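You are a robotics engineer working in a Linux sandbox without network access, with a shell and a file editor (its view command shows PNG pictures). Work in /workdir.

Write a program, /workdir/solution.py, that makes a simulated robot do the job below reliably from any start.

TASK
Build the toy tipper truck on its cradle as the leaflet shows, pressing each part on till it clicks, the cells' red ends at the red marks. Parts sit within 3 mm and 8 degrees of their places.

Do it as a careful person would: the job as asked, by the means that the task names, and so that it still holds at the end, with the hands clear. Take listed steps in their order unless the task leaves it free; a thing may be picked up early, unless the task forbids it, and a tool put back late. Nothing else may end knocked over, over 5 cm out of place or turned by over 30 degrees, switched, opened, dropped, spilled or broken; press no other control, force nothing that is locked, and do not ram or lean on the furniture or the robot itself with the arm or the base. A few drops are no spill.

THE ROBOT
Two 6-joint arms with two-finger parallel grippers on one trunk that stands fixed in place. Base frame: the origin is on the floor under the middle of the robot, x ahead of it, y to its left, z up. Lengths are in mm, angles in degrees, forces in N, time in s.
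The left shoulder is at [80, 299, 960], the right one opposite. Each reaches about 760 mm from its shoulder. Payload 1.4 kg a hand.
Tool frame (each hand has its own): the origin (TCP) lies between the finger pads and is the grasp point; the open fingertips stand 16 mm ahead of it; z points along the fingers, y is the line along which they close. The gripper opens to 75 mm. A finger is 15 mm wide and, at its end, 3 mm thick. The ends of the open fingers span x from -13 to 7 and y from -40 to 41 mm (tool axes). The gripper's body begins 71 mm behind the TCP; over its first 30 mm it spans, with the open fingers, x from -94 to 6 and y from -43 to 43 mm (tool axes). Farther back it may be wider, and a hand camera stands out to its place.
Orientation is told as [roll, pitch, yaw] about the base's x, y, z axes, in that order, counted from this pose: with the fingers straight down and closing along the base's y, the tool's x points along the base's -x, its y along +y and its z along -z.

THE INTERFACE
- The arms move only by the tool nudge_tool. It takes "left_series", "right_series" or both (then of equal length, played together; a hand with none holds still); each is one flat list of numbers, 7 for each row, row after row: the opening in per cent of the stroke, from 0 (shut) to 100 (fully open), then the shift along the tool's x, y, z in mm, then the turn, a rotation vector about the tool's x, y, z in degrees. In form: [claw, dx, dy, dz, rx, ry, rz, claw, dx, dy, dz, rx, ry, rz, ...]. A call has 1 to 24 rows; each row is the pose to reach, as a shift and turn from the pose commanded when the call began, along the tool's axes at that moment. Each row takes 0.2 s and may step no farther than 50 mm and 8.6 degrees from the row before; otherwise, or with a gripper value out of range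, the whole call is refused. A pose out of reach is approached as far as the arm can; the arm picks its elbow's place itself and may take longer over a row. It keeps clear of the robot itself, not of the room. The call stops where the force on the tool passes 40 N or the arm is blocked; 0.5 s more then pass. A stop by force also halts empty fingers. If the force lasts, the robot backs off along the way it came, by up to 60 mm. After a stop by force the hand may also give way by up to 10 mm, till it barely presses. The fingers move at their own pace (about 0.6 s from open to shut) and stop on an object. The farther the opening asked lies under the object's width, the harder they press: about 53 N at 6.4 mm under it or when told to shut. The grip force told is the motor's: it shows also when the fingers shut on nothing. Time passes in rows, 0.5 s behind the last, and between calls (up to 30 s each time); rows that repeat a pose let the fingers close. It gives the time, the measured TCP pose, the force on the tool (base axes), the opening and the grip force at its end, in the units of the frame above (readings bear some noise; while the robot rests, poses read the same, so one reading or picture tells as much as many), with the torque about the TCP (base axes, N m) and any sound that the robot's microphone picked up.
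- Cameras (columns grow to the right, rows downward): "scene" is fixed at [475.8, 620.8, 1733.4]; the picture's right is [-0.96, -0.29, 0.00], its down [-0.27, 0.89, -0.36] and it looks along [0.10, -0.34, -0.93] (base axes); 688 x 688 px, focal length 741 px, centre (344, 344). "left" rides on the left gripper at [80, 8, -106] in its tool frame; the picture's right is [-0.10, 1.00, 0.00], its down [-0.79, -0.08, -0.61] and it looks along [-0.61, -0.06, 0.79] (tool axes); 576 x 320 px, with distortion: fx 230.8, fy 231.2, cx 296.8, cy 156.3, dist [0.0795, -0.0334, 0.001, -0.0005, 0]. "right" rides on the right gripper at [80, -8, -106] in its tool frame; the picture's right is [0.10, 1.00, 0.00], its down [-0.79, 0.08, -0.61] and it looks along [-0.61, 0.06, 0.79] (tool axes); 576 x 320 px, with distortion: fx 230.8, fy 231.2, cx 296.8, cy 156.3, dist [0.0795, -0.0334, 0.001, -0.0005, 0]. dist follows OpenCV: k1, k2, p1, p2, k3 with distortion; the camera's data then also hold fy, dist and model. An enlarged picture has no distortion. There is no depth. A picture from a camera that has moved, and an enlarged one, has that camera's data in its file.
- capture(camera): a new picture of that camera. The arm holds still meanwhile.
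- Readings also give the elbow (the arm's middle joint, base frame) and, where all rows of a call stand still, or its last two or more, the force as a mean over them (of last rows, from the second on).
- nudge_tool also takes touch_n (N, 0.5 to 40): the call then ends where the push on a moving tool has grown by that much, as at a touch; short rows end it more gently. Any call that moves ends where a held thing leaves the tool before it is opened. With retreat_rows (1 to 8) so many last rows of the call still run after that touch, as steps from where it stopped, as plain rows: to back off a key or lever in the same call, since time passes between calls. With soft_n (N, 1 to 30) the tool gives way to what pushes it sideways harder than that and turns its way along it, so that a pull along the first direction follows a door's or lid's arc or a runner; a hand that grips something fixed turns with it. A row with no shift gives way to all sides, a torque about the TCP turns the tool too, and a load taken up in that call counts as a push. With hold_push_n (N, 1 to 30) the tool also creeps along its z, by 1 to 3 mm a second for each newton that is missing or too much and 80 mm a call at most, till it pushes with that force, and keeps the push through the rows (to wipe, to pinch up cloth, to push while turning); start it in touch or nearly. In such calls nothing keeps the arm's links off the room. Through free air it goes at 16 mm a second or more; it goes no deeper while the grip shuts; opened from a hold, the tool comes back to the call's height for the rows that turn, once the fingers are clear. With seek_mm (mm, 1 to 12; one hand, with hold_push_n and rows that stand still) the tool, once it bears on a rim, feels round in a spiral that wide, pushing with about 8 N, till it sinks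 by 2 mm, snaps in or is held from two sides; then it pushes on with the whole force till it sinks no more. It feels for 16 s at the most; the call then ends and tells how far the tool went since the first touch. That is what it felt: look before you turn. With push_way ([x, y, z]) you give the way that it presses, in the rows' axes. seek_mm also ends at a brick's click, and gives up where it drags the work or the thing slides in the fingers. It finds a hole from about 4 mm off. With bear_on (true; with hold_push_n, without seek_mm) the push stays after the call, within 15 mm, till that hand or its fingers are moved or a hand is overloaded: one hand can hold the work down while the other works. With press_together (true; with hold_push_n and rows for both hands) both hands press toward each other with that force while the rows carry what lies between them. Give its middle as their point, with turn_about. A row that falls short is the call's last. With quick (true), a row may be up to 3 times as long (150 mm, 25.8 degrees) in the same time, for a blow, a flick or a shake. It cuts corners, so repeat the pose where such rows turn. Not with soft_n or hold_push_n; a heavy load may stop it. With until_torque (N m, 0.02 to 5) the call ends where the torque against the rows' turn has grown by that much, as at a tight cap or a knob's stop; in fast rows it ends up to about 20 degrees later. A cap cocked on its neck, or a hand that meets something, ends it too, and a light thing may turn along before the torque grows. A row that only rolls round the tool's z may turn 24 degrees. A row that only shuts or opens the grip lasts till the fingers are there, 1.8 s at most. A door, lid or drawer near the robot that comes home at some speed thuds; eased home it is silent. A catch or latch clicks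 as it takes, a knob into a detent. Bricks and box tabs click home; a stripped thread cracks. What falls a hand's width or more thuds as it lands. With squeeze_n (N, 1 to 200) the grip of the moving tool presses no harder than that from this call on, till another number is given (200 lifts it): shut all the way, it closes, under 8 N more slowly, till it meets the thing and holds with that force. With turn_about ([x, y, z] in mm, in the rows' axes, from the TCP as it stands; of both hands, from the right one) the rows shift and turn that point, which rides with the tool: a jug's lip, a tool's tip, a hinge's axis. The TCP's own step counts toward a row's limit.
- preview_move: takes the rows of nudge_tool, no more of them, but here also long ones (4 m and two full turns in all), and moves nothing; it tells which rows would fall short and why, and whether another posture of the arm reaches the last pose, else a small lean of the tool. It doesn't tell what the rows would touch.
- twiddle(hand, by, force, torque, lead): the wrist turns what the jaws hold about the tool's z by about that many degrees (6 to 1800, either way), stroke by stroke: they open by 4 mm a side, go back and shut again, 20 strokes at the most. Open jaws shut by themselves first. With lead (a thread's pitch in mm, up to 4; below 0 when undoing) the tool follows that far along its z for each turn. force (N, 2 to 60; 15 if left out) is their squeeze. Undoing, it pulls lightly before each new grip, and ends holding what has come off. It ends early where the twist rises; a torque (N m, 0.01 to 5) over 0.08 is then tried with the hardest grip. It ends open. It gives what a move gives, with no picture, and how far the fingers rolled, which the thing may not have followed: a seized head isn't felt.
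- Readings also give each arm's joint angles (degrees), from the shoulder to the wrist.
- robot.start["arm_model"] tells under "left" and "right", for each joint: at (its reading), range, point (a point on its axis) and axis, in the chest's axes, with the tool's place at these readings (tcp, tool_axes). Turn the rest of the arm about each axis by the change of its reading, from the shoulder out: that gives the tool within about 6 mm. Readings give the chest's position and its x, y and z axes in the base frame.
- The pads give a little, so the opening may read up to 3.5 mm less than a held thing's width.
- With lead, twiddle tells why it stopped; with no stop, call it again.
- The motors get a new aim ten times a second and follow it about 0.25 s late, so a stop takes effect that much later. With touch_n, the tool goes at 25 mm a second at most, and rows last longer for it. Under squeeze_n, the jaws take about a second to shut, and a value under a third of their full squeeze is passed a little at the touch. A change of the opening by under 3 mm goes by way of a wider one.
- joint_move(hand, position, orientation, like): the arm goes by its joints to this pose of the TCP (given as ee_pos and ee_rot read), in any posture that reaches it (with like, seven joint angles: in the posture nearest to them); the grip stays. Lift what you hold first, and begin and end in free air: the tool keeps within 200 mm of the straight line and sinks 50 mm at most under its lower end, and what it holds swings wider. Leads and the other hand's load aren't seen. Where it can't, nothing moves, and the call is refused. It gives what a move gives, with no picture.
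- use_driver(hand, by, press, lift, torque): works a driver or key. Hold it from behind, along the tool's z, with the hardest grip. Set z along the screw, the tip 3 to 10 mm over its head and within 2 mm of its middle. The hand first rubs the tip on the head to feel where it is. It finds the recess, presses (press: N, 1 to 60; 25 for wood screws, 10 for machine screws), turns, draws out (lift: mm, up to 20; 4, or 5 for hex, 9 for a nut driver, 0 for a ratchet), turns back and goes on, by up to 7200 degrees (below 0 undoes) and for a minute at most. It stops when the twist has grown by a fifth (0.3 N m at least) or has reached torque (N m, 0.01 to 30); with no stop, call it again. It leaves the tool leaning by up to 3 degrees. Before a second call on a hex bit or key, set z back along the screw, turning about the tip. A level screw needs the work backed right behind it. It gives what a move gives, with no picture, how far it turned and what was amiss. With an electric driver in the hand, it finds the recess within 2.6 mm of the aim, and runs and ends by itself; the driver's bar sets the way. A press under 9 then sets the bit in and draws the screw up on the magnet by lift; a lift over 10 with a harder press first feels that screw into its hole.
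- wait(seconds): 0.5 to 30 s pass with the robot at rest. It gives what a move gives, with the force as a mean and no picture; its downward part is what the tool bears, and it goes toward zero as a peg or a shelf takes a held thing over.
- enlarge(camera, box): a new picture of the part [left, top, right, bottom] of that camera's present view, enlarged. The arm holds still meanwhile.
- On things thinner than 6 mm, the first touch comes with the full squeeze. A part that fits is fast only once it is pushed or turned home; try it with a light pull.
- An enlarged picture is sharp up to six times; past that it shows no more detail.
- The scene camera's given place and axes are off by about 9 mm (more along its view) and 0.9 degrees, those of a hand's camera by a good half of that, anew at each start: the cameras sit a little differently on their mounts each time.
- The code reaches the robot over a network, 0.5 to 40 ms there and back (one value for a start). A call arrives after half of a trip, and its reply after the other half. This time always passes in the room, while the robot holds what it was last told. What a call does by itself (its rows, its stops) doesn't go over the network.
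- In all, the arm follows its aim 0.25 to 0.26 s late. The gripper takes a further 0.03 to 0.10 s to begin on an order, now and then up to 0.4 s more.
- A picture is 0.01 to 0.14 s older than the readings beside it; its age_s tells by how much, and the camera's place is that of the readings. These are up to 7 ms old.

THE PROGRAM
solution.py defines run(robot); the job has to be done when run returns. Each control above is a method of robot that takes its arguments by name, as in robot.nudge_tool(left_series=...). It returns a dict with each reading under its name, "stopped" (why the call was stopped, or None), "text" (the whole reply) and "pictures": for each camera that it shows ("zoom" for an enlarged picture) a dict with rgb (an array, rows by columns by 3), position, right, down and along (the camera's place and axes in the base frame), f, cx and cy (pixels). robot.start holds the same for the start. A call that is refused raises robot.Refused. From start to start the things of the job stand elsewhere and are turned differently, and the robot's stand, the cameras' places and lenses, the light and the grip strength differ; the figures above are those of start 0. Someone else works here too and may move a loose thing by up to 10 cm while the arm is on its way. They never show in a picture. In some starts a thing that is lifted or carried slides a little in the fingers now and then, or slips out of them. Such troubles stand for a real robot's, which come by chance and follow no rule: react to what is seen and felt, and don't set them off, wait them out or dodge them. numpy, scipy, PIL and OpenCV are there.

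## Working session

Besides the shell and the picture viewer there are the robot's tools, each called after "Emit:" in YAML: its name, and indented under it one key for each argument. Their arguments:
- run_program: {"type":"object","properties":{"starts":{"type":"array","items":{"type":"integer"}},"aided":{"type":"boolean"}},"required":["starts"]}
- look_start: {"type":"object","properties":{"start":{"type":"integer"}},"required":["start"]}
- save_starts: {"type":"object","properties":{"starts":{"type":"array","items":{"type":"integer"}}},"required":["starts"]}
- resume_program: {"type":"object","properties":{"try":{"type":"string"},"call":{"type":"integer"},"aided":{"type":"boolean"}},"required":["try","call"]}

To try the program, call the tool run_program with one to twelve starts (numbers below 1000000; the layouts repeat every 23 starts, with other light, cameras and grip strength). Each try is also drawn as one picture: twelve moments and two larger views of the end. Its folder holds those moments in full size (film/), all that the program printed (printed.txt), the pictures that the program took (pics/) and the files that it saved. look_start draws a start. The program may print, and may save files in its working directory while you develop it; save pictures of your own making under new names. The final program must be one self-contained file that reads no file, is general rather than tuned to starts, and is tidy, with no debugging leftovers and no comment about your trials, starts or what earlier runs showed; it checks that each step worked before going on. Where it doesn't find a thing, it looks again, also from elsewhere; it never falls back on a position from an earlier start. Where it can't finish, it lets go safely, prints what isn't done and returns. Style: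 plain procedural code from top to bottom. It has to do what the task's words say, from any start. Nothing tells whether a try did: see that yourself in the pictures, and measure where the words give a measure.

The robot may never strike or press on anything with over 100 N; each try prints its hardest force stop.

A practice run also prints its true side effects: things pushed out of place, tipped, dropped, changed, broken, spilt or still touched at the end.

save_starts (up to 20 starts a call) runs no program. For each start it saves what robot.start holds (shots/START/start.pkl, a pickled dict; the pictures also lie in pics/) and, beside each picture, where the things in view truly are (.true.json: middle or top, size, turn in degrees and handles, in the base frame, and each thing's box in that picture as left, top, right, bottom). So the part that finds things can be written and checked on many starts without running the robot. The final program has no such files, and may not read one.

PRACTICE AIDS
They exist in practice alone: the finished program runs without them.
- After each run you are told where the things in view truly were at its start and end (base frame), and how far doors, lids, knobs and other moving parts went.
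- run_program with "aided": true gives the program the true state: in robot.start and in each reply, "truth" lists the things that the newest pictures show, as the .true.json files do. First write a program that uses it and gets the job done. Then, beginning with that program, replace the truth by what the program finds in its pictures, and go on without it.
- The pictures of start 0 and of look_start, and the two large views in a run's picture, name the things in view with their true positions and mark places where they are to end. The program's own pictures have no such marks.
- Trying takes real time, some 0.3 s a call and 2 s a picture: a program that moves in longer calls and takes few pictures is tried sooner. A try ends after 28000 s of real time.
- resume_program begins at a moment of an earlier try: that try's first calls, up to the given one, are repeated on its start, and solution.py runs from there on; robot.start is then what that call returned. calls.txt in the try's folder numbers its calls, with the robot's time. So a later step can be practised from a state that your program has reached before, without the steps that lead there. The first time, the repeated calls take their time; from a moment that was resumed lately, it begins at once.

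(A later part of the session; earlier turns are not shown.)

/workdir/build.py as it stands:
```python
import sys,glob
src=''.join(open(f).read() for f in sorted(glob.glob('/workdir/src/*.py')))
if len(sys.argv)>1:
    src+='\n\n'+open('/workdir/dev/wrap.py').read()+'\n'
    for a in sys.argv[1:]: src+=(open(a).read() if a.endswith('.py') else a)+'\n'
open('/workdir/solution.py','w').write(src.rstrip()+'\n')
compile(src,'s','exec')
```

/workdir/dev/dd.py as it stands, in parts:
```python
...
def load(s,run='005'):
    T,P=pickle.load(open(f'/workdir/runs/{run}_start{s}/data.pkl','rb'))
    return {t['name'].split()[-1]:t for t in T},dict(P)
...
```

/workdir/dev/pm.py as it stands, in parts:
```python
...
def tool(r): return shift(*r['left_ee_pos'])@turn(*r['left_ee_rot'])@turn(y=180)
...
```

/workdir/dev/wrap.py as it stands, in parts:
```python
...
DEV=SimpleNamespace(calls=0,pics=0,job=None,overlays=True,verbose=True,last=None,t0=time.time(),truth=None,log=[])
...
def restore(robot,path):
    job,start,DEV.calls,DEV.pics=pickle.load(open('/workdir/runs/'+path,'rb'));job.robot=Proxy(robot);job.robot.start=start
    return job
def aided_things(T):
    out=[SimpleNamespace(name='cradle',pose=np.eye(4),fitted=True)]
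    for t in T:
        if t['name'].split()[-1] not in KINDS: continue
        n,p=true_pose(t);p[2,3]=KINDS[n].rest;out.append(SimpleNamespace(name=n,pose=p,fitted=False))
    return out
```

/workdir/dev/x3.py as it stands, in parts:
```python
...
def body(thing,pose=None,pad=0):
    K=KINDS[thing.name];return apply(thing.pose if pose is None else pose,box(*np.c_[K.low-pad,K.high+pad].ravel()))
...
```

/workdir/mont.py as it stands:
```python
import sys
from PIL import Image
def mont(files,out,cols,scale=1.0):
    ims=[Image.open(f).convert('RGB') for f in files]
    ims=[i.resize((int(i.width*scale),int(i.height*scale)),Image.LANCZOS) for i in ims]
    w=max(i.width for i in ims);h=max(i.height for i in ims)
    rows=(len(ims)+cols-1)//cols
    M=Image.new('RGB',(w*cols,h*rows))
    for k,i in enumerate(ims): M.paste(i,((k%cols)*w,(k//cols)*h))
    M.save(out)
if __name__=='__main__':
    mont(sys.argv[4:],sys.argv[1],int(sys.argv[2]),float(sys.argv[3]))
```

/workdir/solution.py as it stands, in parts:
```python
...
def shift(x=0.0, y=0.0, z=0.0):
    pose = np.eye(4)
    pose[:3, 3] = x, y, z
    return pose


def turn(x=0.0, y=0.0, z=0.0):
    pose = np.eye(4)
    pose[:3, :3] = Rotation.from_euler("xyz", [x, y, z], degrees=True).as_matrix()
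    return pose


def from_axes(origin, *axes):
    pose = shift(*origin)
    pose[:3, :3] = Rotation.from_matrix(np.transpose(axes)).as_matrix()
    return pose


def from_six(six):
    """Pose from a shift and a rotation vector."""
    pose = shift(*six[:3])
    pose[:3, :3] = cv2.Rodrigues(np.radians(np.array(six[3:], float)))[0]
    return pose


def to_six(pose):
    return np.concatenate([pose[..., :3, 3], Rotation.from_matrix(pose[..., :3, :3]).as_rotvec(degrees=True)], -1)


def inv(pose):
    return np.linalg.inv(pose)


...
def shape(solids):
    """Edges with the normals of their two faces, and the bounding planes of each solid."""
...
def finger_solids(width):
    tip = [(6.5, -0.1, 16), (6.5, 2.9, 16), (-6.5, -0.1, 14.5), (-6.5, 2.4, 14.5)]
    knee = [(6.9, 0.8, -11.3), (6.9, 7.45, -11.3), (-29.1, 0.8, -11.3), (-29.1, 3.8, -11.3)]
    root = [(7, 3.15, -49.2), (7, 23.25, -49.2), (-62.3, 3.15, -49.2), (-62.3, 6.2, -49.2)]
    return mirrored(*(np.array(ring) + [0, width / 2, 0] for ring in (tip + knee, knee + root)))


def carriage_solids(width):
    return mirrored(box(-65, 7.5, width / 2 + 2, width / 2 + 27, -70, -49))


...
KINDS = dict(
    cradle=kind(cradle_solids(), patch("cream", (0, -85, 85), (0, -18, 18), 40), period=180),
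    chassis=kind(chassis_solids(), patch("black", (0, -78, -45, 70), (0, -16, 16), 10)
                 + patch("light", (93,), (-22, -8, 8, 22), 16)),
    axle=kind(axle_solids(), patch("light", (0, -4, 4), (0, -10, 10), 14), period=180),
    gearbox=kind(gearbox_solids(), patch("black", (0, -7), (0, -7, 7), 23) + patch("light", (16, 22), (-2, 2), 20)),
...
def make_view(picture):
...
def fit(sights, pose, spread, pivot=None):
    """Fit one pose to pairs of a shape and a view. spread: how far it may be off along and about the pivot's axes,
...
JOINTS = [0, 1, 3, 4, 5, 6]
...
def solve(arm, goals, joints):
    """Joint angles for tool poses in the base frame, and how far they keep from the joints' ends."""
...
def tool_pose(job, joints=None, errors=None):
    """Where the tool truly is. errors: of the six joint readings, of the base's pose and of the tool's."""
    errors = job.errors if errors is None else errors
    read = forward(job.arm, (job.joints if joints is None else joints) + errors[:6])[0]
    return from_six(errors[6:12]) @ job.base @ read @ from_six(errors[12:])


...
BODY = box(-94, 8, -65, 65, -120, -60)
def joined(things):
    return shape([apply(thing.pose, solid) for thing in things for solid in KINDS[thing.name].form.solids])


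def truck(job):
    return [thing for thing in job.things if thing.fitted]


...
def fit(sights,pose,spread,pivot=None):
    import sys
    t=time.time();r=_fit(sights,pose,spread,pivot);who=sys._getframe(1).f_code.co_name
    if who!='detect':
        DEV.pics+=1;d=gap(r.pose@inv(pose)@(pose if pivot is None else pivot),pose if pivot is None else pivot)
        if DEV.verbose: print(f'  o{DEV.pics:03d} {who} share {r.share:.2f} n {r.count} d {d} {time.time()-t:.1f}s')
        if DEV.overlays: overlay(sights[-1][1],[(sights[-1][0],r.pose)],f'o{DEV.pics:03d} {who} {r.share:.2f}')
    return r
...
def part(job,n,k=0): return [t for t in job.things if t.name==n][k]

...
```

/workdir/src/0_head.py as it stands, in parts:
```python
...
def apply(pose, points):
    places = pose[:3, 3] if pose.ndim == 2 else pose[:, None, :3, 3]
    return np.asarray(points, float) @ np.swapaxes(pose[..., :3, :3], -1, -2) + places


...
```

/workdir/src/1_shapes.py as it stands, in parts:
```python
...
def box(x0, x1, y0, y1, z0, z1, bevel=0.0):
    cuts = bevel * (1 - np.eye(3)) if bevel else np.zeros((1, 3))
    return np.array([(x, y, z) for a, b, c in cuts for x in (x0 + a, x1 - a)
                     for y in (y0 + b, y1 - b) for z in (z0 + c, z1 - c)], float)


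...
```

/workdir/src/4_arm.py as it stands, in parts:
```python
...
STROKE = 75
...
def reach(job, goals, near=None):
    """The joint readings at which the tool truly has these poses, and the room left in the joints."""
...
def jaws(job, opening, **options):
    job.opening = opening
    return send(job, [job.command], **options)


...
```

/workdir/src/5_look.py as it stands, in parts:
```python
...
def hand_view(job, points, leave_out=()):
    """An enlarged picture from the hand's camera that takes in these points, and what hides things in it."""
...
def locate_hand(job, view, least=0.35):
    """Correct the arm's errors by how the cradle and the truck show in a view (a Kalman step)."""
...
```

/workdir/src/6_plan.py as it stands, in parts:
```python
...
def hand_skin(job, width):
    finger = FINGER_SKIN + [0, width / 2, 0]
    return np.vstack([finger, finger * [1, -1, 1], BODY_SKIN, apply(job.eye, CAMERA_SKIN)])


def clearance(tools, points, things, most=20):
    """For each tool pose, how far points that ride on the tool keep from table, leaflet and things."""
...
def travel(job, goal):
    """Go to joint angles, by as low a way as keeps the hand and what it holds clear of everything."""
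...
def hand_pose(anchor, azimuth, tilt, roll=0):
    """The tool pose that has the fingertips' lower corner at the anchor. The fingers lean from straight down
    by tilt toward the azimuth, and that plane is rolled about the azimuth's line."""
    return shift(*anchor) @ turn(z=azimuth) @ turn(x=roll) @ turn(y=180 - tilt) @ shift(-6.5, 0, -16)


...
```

View /workdir/v/a.png

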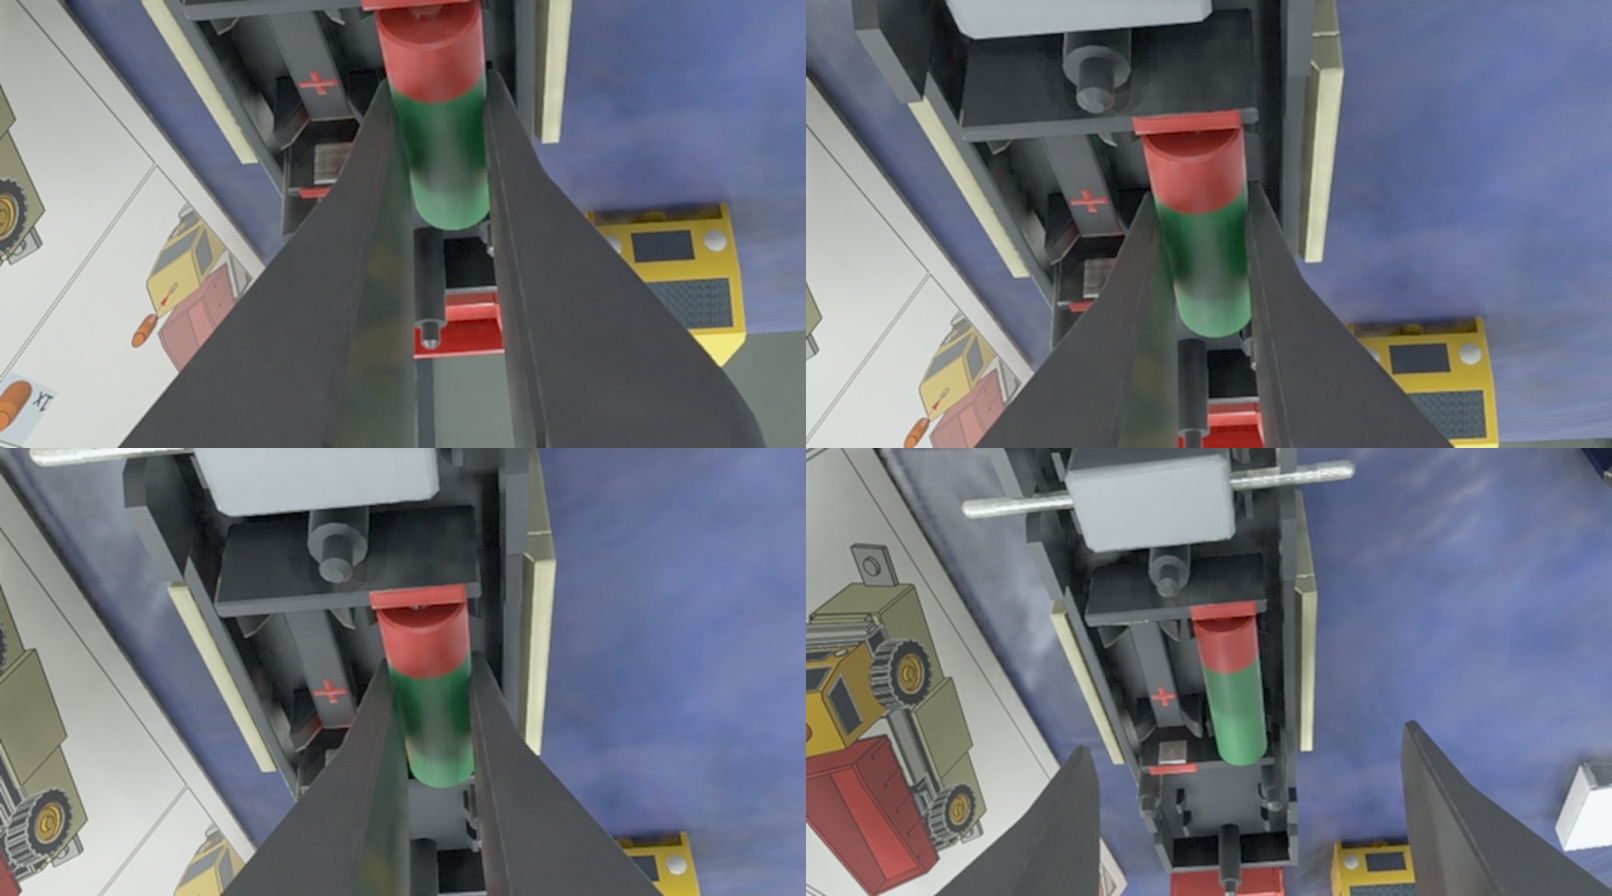

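```bash
cd /workdir && cat > /tmp/p1.py <<'E'
import os;os.environ['OMP_NUM_THREADS']='1'
exec(open('/workdir/runs/018_start1/solution.py').read())
import json,glob
from PIL import Image
job,start,_,_=pickle.load(open('/workdir/runs/016_start1/ck_cell_hover.pkl','rb'))
print(start['arm_model']['left']['range'])
os.chdir('/tmp')
lens=start['pictures']['left'];q0=np.array(start['left_joint angles'])[JOINTS]
eye0=inv(shift(*start['left_ee_pos'])@turn(*start['left_ee_rot'])@turn(y=180))@from_axes(*(lens[k] for k in("position","right","down","along")))
c=part(job,'chassis');thing=job.held;seat=c.pose@shift(10.5,-10.6,17)
for f in sorted(glob.glob('/workdir/runs/018_start1/pics/*zoom.png'))[-6:-2]:
    j=json.load(open(f[:-3]+'json'));j['rgb']=np.array(Image.open(f).convert('RGB'))
    if 'f' not in j: print(j.keys()-{'rgb'})
    v=make_view(j);job.joints=solve(job.arm,v.pose@inv(eye0),job.joints)[0];tool=tool_pose(job);v.pose=tool@job.eye
    v.blockers=[(shape(finger_solids(13)+carriage_solids(13)+[BODY]),tool),(KINDS['cell'].form,tool@job.in_hand)]
    r=fit([(joined(truck(job)),v)],np.eye(4),(4,4,4,1.5,1.5,1.5),shift(*tool[:3,3]))
    true=inv(r.pose)@tool
    v.blockers=v.blockers[:1];r2=fit([(KINDS['cell'].form,v)],tool@job.in_hand,(2,.6,2,1,3,1),tool)
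    print(f[-12:],job.joints,'read',to_six(inv(seat)@tool@job.in_hand),'seen',to_six(inv(seat)@true@job.in_hand),'both',to_six(inv(seat)@inv(r.pose)@r2.pose))
    print('   dq',solve(job.arm,inv(from_six(job.errors[6:12])@job.base)@true@inv(from_six(job.errors[12:])),job.joints)[0]-job.errors[:6]-job.joints)
E
python3 /tmp/p1.py; cat runs/018_start1/pics/214_zoom.json
```

```text
[[-148.0, 173.0], [-88.0, 118.0], [0.0, 0.0], [2.0, 175.0], [-88.0, 88.0], [2.0, 178.0], [-118.0, 118.0]]
  o001 <module> share 0.27 n 1104 d [ 0.5 -1.6 -1.4  0.5 -0.9 -0.1] 1.5s
  o002 <module> share 0.59 n 106 d [-0.2  0.1  1.9 -0.  -0.1 -0.2] 0.1s
198_zoom.png [ 15.6  64.3  36.3  67.5 106.8  59.7] read [ 3.9 -1.4 17.3 -0.6 -0.8 -0.4] seen [ 3.2  0.1 18.7 -1.1  0.2 -0.4] both [ 3.2  0.2 20.6 -1.1  0.1 -0.6]
   dq [ 0.4  1.  -2.2  1.2  1.1  0.3]
  o003 <module> share 0.32 n 651 d [-2.4 -0.3 -6.8 -0.6 -0.   0.3] 1.2s
  o004 <module> share 0.69 n 130 d [ 0.6  0.   2.2 -0.1 -0.6 -0.2] 0.2s
205_zoom.png [ 17.5  58.6  53.1  52.7 114.7  60.9] read [-3.8 -3.1 -2.6 -0.7  7.8  0.3] seen [-1.2 -2.7  4.2 -0.1  7.8  0. ] both [-0.4 -2.7  6.3 -0.2  7.1 -0.2]
   dq [ 0.1 -1.6  1.5 -0.5 -0.3 -0.1]
  o005 <module> share 0.31 n 1073 d [ 3.7  1.5 -7.  -0.4 -1.  -0.3] 1.4s
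  o006 <module> share 0.60 n 147 d [ 0.5 -0.   2.1 -0.1 -0.5 -0.2] 0.1s
209_zoom.png [ 18.   58.   54.8  51.5 114.1  61.4] read [ 2.1 -0.4 -4.7 -0.   7.4  0.2] seen [-1.6 -1.9  2.5  0.4  8.4  0.5] both [-0.8 -1.9  4.6  0.3  7.8  0.3]
   dq [-0.2 -1.3  1.1 -0.6  0.7 -0. ]
  o007 <module> share 0.27 n 1194 d [ 2.4 -2.9 -5.5 -0.1 -1.  -1. ] 1.4s
  o008 <module> share 0.51 n 133 d [ 0.6 -0.   2.3 -0.1 -0.4 -0.2] 0.1s
214_zoom.png [ 15.4  65.1  41.4  61.4 108.   60.3] read [ -3.2  -3.  -11.   -0.8   0.4   0.6] seen [-5.7 -0.1 -5.4 -0.7  1.4  1.6] both [-4.9 -0.1 -3.1 -0.8  1.   1.4]
   dq [ 0.2  0.7 -2.6  1.6  1.   1.1]
{"position": [500.3, 96.6, 885.3], "right": [-0.6604, 0.7509, 0.0032], "down": [0.3845, 0.3345, 0.8604], "along": [0.645, 0.5694, -0.5096], "f": 533.3, "cx": 310.2, "cy": 224.0, "age_s": 0.045}
```

```bash
cd /workdir && ls runs/016_start1/o0*.jpg | tail -8; grep -n "o02" runs/016_start1/printed.txt; python3 mont.py v/a.png 2 1.4 /tmp/o001.jpg /tmp/o002.jpg /tmp/o007.jpg /tmp/o008.jpg runs/016_start1/o026.jpg runs/016_start1/o027.jpg
```

```text
runs/016_start1/o022.jpg
runs/016_start1/o023.jpg
runs/016_start1/o024.jpg
runs/016_start1/o025.jpg
runs/016_start1/o026.jpg
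runs/016_start1/o027.jpg
runs/016_start1/o028.jpg
runs/016_start1/o029.jpg
```

View /workdir/v/a.png

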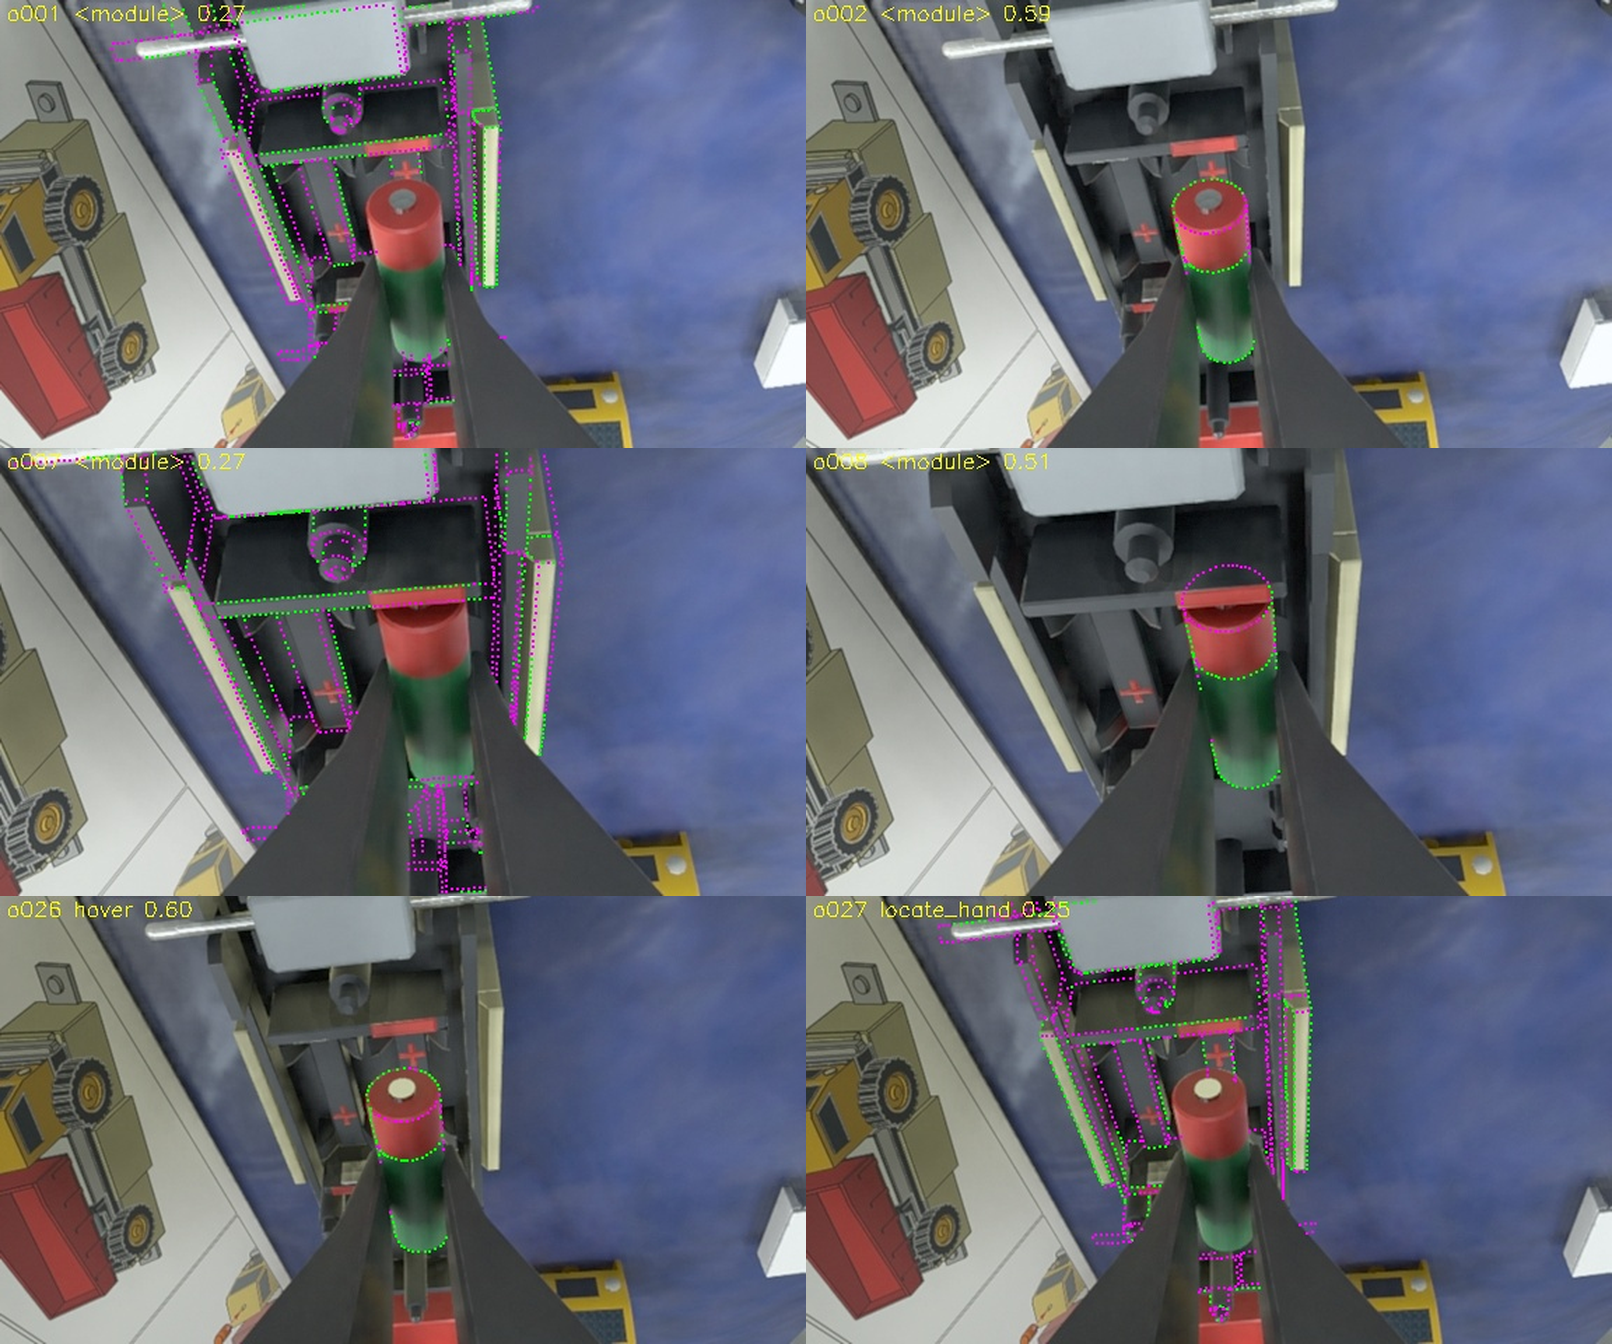

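```bash
cd /workdir && cat > dev/r.py <<'E'
def run(robot):
    job=restore(robot,'016_start1/ck_chassis.pkl');DEV.verbose=False;DEV.overlays=False
    T=job.robot.capture(camera='scene')['truth'];job.things=aided_things(T);c=part(job,'chassis');c.pose[2,3]=40;c.fitted=True
    rec=[];jaws(job,STROKE)
    def shot(tag,pts):
        v=hand_view(job,pts);rec.append(dict(tag=tag,rgb=v.rgb,f=v.f,centre=v.centre,pose=v.pose,tool=tool_pose(job),width=job.width));return v
    def goto(target,az,tilt,dist,down=0):
        tool=hand_pose((0,0,0),az,tilt);eye=tool@job.eye;ray=eye[:3,:3]@np.array([0,-np.sin(np.radians(down)),np.cos(np.radians(down))])
        tool=shift(*np.array(target)-dist*ray-eye[:3,3])@tool;q,room=reach(job,tool)
        cl=clearance(tool[None],hand_skin(job,75),job.things)[0]
        if room<0 or cl<8: print('skip',target,az,tilt,room,cl);return False
        return travel(job,q)
    for tx,az,tilt in [(0,90,15),(55,90,12),(-55,90,20),(0,90,40),(55,60,35),(-55,130,35),(40,180,20),(-30,180,30),(0,140,20),(0,45,30),(0,10,20)]:
        for dist in (125,150,180):
            if goto((tx,0,50),az,tilt,dist,18):
                v=shot('truck',body(c));locate_hand(job,v,.2)
                for x in (-65,-20,20,65):
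                    if abs(x-tx)<70: shot('tile',box(x-24,x+24,-26,26,43,60))
                break
    for t in job.things:
        if t.fitted or (t.name=='wheel' and t.pose[0,3]>200): continue
        m=apply(t.pose,(KINDS[t.name].low+KINDS[t.name].high)/2);d=m-apply(job.base,job.arm.points[0]);out=np.degrees(np.arctan2(d[1],d[0]))
        for da,tilt,down in [(0,10,18),(-45,30,18),(45,30,18),(0,55,15),(40,55,15)]:
            for dist in (125,150,180,220):
                if goto(m,out+da,tilt,dist,down): shot(t.name,body(t,pad=3));break
    pickle.dump((rec,job.things,job.eye),open('views.pkl','wb'))
E
python3 build.py dev/x1.py dev/x3.py dev/r.py
```

```text
(no output)
```

Emit:
resume_program:
  try: "016_start1"
  call: 53
  aided: true

```text
start 1: the program ran to its end; ended at 318 s after 200 calls; force stops 0; side effects: none; picture: runs/019_start1/film.png
truly, at the start (base frame, mm): truck chassis middle [530.0, 240.0, 765.0], turned -133.0 degrees; drive gearbox middle [504.0, 343.0, 759.0], turned -53.0 degrees; front axle middle [421.0, 239.0, 755.0], turned -37.0 degrees; truck wheel middle [439.0, 73.0, 776.0], turned -135.0 degrees; truck wheel middle [382.0, 17.0, 776.0], turned -135.0 degrees; truck wheel middle [482.0, 30.0, 776.0], turned -135.0 degrees; truck wheel middle [425.0, -26.0, 776.0], turned -135.0 degrees; pen cell middle [361.0, 164.0, 761.0], turned -135.0 degrees; pen cell middle [393.0, 142.0, 761.0], turned -135.0 degrees; battery cover middle [556.0, 410.0, 758.0], turned -126.0 degrees; truck cab middle [684.0, 372.0, 776.0], turned -135.0 degrees; roof beacon middle [760.0, 420.0, 756.0], turned -170.0 degrees; tipper bed middle [755.0, 322.0, 769.0], turned -133.0 degrees
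truly, at the end (base frame, mm): truck chassis middle [598.0, 175.0, 805.0], turned -135.0 degrees; drive gearbox middle [504.0, 343.0, 759.0], turned -53.0 degrees; front axle middle [421.0, 239.0, 755.0], turned -37.0 degrees; truck wheel middle [439.0, 73.0, 776.0], turned -135.0 degrees; truck wheel middle [382.0, 17.0, 776.0], turned -135.0 degrees; truck wheel middle [482.0, 30.0, 776.0], turned -135.0 degrees; truck wheel middle [425.0, -26.0, 776.0], turned -135.0 degrees; pen cell middle [361.0, 164.0, 761.0], turned -135.0 degrees; pen cell middle [393.0, 142.0, 761.0], turned -135.0 degrees; battery cover middle [556.0, 410.0, 758.0], turned -126.0 degrees; truck cab middle [684.0, 372.0, 776.0], turned -135.0 degrees; roof beacon middle [760.0, 420.0, 756.0], turned -170.0 degrees; tipper bed middle [755.0, 322.0, 769.0], turned -133.0 degrees; truck leaflet middle [718.0, 49.0, 881.0], turned -134.0 degrees
.1  -60.2    8.1] 99.70895375553948 30 -99.0 20.0
skip [-285.1  -60.2    8.1] 99.70895375553948 30 -99.0 20.0
skip [-285.1  -60.2    8.1] 189.70895375553948 30 -99.0 18.382767533483243
skip [-285.1  -60.2    8.1] 189.70895375553948 30 -99.0 20.0
skip [-285.1  -60.2    8.1] 189.70895375553948 30 -99.0 20.0
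skip [-285.1  -60.2    8.1] 189.70895375553948 30 -99.0 20.0
skip [-285.1  -60.2    8.1] 144.70895375553948 55 -99.0 -1.3648806892291745
skip [-285.1  -60.2    8.1] 144.70895375553948 55 21.95612173570671 4.0565138495615685
skip [-285.1  -60.2    8.1] 144.70895375553948 55 41.10412821209018 -4.150237417168906
skip [-285.1  -60.2    8.1] 144.70895375553948 55 58.872869469264316 -8.900870161577394
skip [-285.1  -60.2    8.1] 184.70895375553948 55 -99.0 10.349224071032666
skip [-285.1  -60.2    8.1] 184.70895375553948 55 -99.0 4.5973843544794875
skip [-285.1  -60.2    8.1] 184.70895375553948 55 -99.0 1.0445743844404376
skip [-285.1  -60.2    8.1] 184.70895375553948 55 19.45129017059535 -8.900870161577394
skip [-212.3    5.5   24.4] 136.79608577598745 10 -99.0 -1.5157259342780378
skip [-212.3    5.5   24.4] 136.79608577598745 10 -99.0 10.51805012394991
skip [-212.3    5.5   24.4] 136.79608577598745 10 -99.0 20.0
skip [-212.3    5.5   24.4] 136.79608577598745 10 -99.0 20.0
skip [-212.3    5.5   24.4] 91.79608577598745 30 -99.0 -1.4979306968651045
skip [-212.3    5.5   24.4] 91.79608577598745 30 -99.0 17.955804610206442
skip [-212.3    5.5   24.4] 91.79608577598745 30 -99.0 20.0
skip [-212.3    5.5   24.4] 91.79608577598745 30 -99.0 20.0
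skip [-212.3    5.5   24.4] 181.79608577598745 30 -99.0 5.367852276628774
skip [-212.3    5.5   24.4] 181.79608577598745 30 -99.0 16.173938151087448
skip [-212.3    5.5   24.4] 181.79608577598745 30 -99.0 20.0
skip [-212.3    5.5   24.4] 181.79608577598745 30 -99.0 20.0
skip [-212.3    5.5   24.4] 136.79608577598745 55 11.516387456830813 5.862288892098457
skip [-212.3    5.5   24.4] 136.79608577598745 55 32.2852670217356 2.4468917255603224
skip [-212.3    5.5   24.4] 136.79608577598745 55 48.03625436241809 2.351964583092704
skip [-212.3    5.5   24.4] 136.79608577598745 55 64.12124613909707 7.399129838422603
skip [-212.3    5.5   24.4] 176.79608577598745 55 -99.0 -4.789970930951512
skip [-212.3    5.5   24.4] 176.79608577598745 55 -99.0 -1.4448128184826174
skip [-212.3    5.5   24.4] 176.79608577598745 55 7.227281477683995 -1.375591040443652
skip [-212.3    5.5   24.4] 176.79608577598745 55 29.320530018963048 4.784738781031123
```

```bash
cd /workdir && grep skip runs/019_start1/printed.txt | head -20; cat > dev/sh.py <<'E'
import pickle,sys,cv2,numpy as np
rec=pickle.load(open(f'/workdir/runs/{sys.argv[1]}/views.pkl','rb'))[0]
if len(sys.argv)==2: print([(k,r['tag'],int(r['f'])) for k,r in enumerate(rec)]);sys.exit()
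cols,s=int(sys.argv[2]),float(sys.argv[3]);ims=[]
for k in map(int,sys.argv[4:]):
    im=(255*(rec[k]['rgb'][::-1,::-1,::-1]/255.)**.6).astype(np.uint8);im=cv2.resize(im,None,fx=s,fy=s,interpolation=cv2.INTER_CUBIC);cv2.putText(im,str(k),(4,16),0,.6,(0,255,255),2);ims.append(im)
while len(ims)%cols: ims.append(ims[0]*0)
cv2.imwrite('/workdir/v/a.png',np.vstack([np.hstack(ims[i:i+cols]) for i in range(0,len(ims),cols)]))
E
python3 dev/sh.py 019_start1
```

```text
skip (0, 0, 50) 90 15 -99.0 1.6263210981988152
skip (0, 0, 50) 90 15 -99.0 9.026099098107283
skip (0, 0, 50) 90 15 -99.0 20.0
skip (55, 0, 50) 90 12 -99.0 -0.33982923273332233
skip (55, 0, 50) 90 12 -99.0 16.508397965283848
skip (-55, 0, 50) 90 20 -99.0 1.5658710101924067
skip (-55, 0, 50) 90 20 -99.0 7.694523959840857
skip (-55, 0, 50) 90 20 -99.0 20.0
skip (0, 0, 50) 90 40 49.65316834392121 5.157686713369248
skip (40, 0, 50) 180 20 -99.0 8.584426324917446
skip (-30, 0, 50) 180 30 -99.0 7.815560041580291
skip (-30, 0, 50) 180 30 -99.0 15.393713661865043
skip (0, 0, 50) 140 20 -99.0 10.987134212156906
skip (0, 0, 50) 140 20 -99.0 4.749169819292399
skip (0, 0, 50) 45 30 -99.0 5.156513387415728
skip (0, 0, 50) 45 30 -99.0 9.956326289917499
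skip (0, 0, 50) 45 30 -99.0 20.0
skip (0, 0, 50) 10 20 -99.0 7.289348281343195
skip (0, 0, 50) 10 20 -99.0 20.0
skip (0, 0, 50) 10 20 -99.0 20.0
[(0, 'truck', 359), (1, 'tile', 673), (2, 'tile', 680), (3, 'truck', 308), (4, 'tile', 650), (5, 'tile', 677), (6, 'tile', 700), (7, 'tile', 729), (8, 'truck', 325), (9, 'tile', 539), (10, 'tile', 541), (11, 'truck', 316), (12, 'tile', 560), (13, 'tile', 487), (14, 'truck', 329), (15, 'tile', 774), (16, 'tile', 700), (17, 'tile', 612), (18, 'truck', 403), (19, 'tile', 776), (20, 'tile', 701), (21, 'tile', 703), (22, 'truck', 380), (23, 'tile', 754), (24, 'tile', 639), (25, 'tile', 532), (26, 'tile', 693), (27, 'gearbox', 404), (28, 'gearbox', 462), (29, 'gearbox', 425), (30, 'gearbox', 551), (31, 'gearbox', 530), (32, 'axle', 593), (33, 'axle', 555), (34, 'axle', 430), (35, 'axle', 683), (36, 'axle', 667), (37, 'wheel', 553), (38, 'wheel', 499), (39, 'wheel', 481), (40, 'wheel', 540), (41, 'wheel', 570), (42, 'wheel', 648), (43, 'wheel', 430), (44, 'wheel', 422), (45, 'wheel', 536), (46, 'wheel', 573), (47, 'cell', 670), (48, 'cell', 683), (49, 'cell', 614), (50, 'cell', 780), (51, 'cell', 776), (52, 'cell', 763), (53, 'cell', 595), (54, 'cell', 544), (55, 'cell', 776), (56, 'cell', 777), (57, 'cover', 425), (58, 'cover', 573), (59, 'cover', 471), (60, 'cover', 657), (61, 'cover', 677), (62, 'cab', 512), (63, 'cab', 391)]
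```

```bash
cd /workdir && python3 dev/sh.py 019_start1 3 1.15 1 2 4 5 6 7 9 10 12 15 16 17 19 20 21
```

```text
(no output)
```

View /workdir/v/a.png

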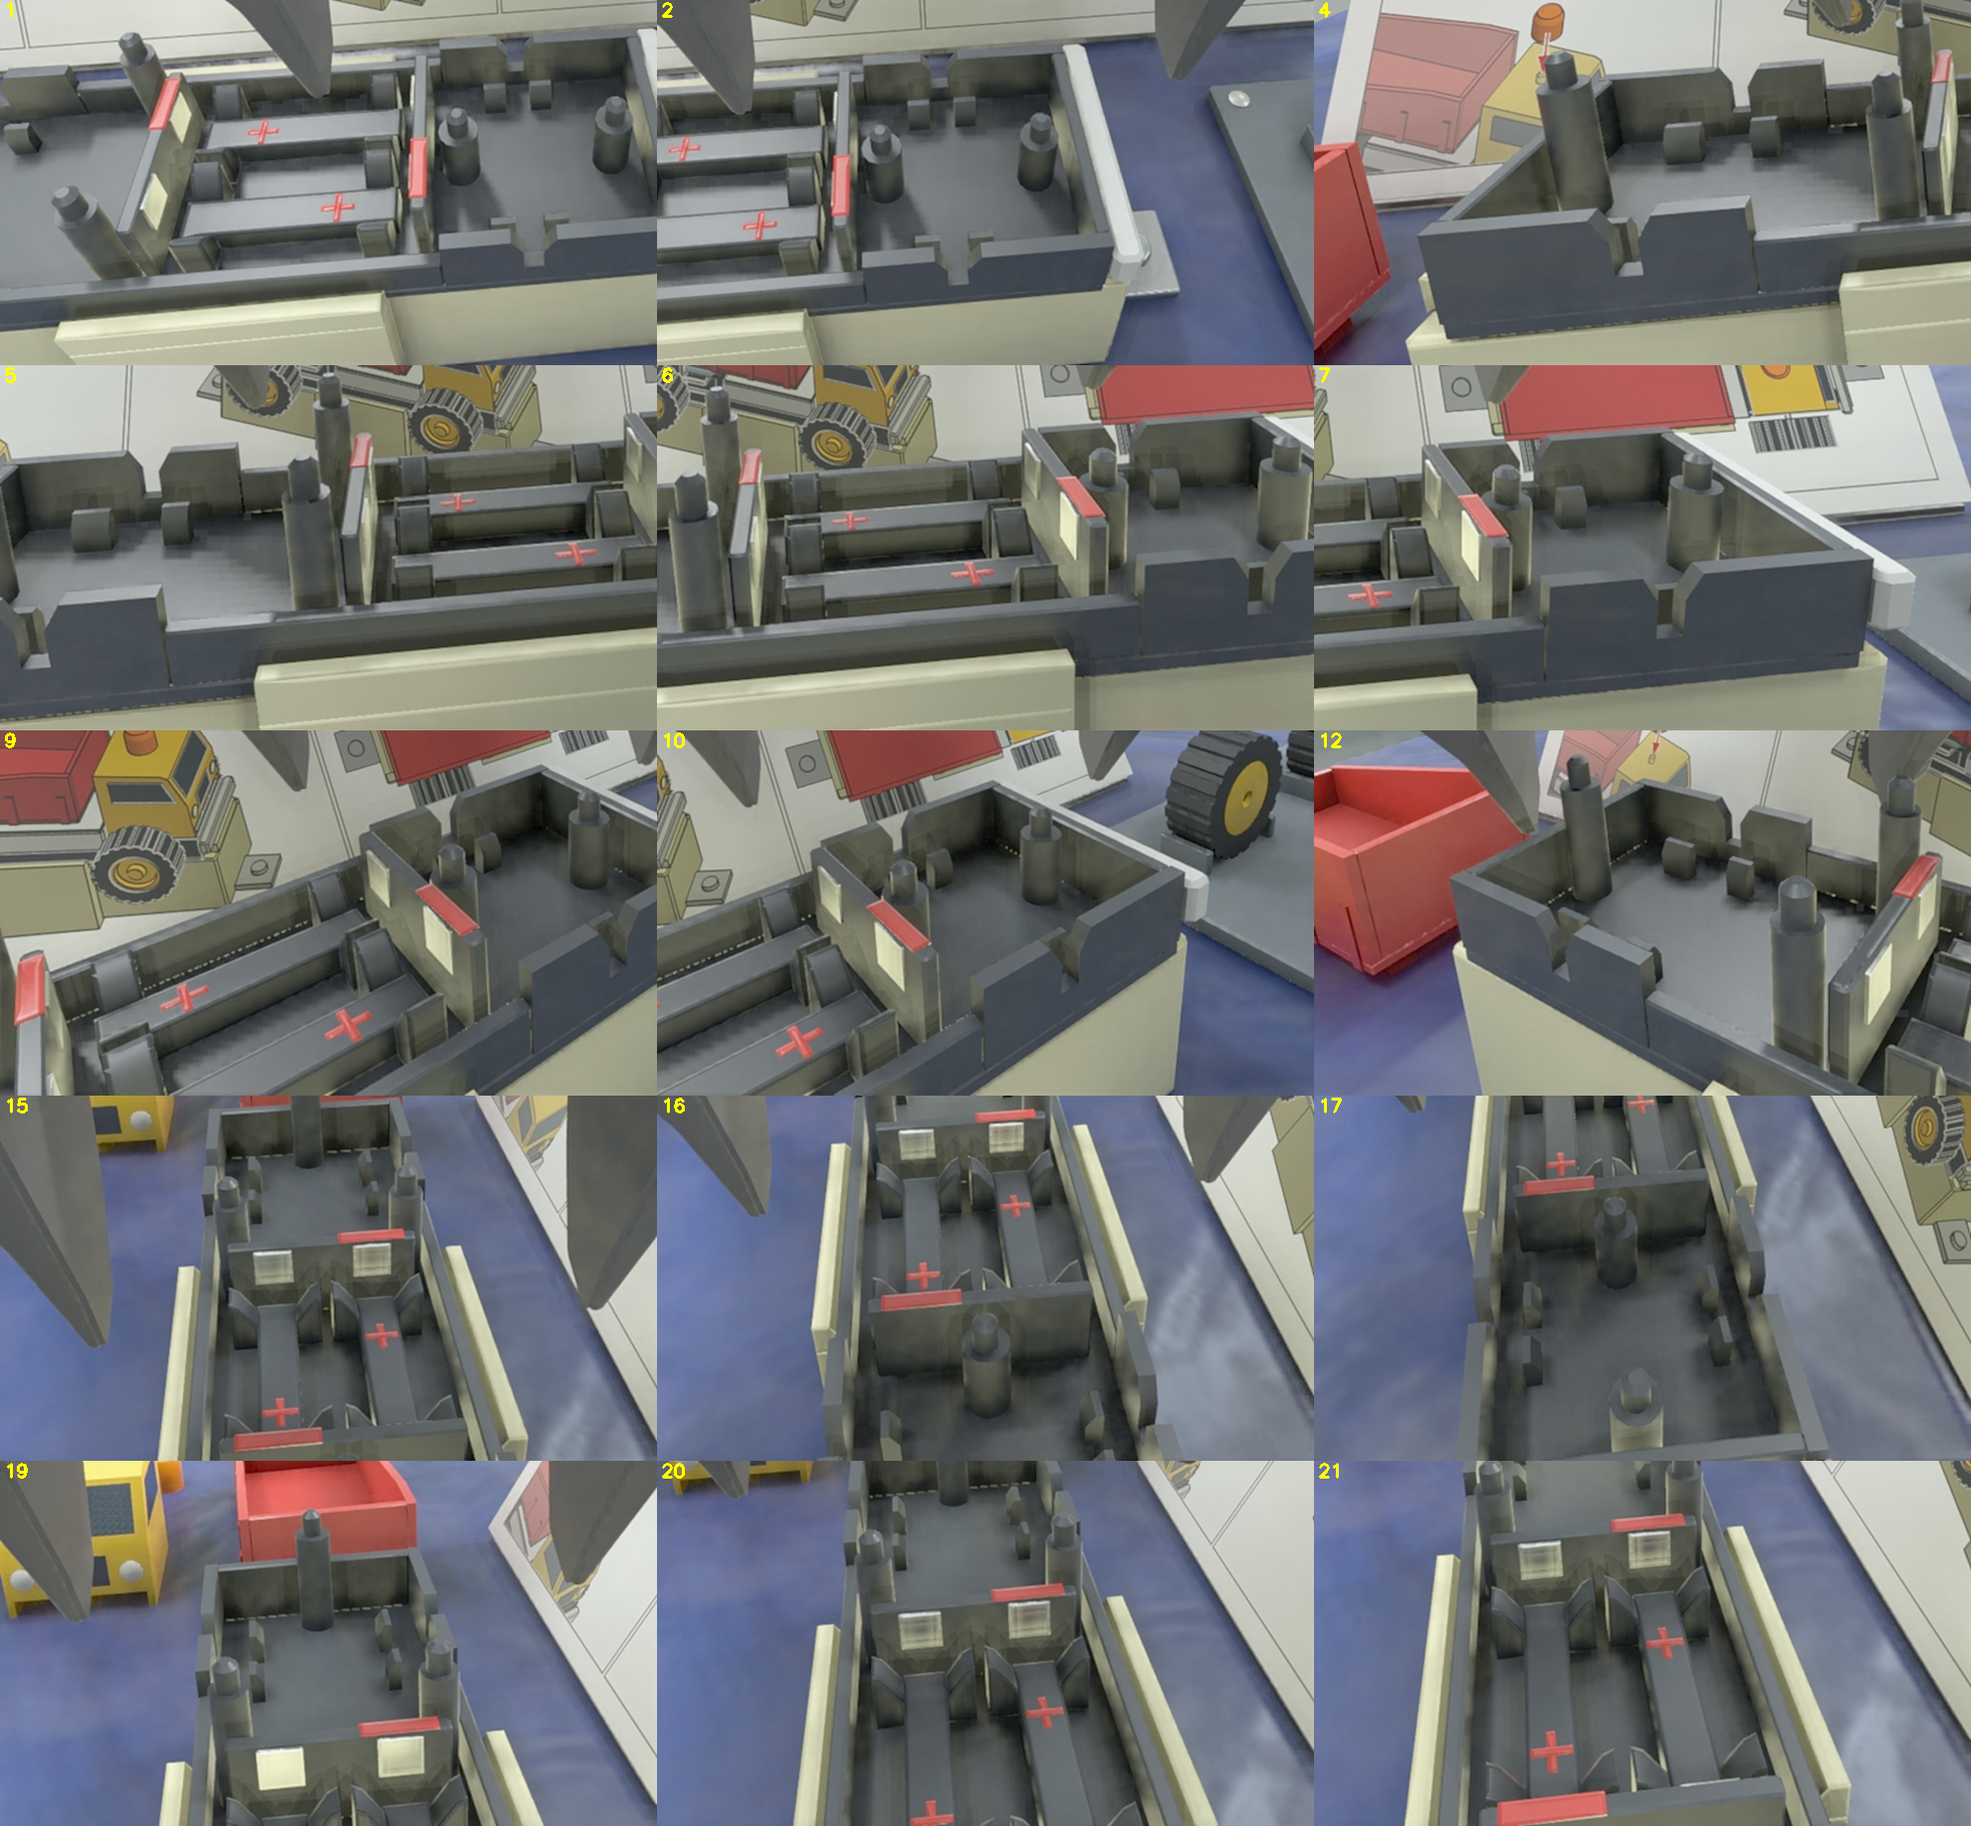

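```bash
cd /workdir && python3 dev/sh.py 019_start1 3 1.1 27 28 30 33 35 36 38 40 42 44 45 46 48 50 57 58 60 62
```

```text
(no output)
```

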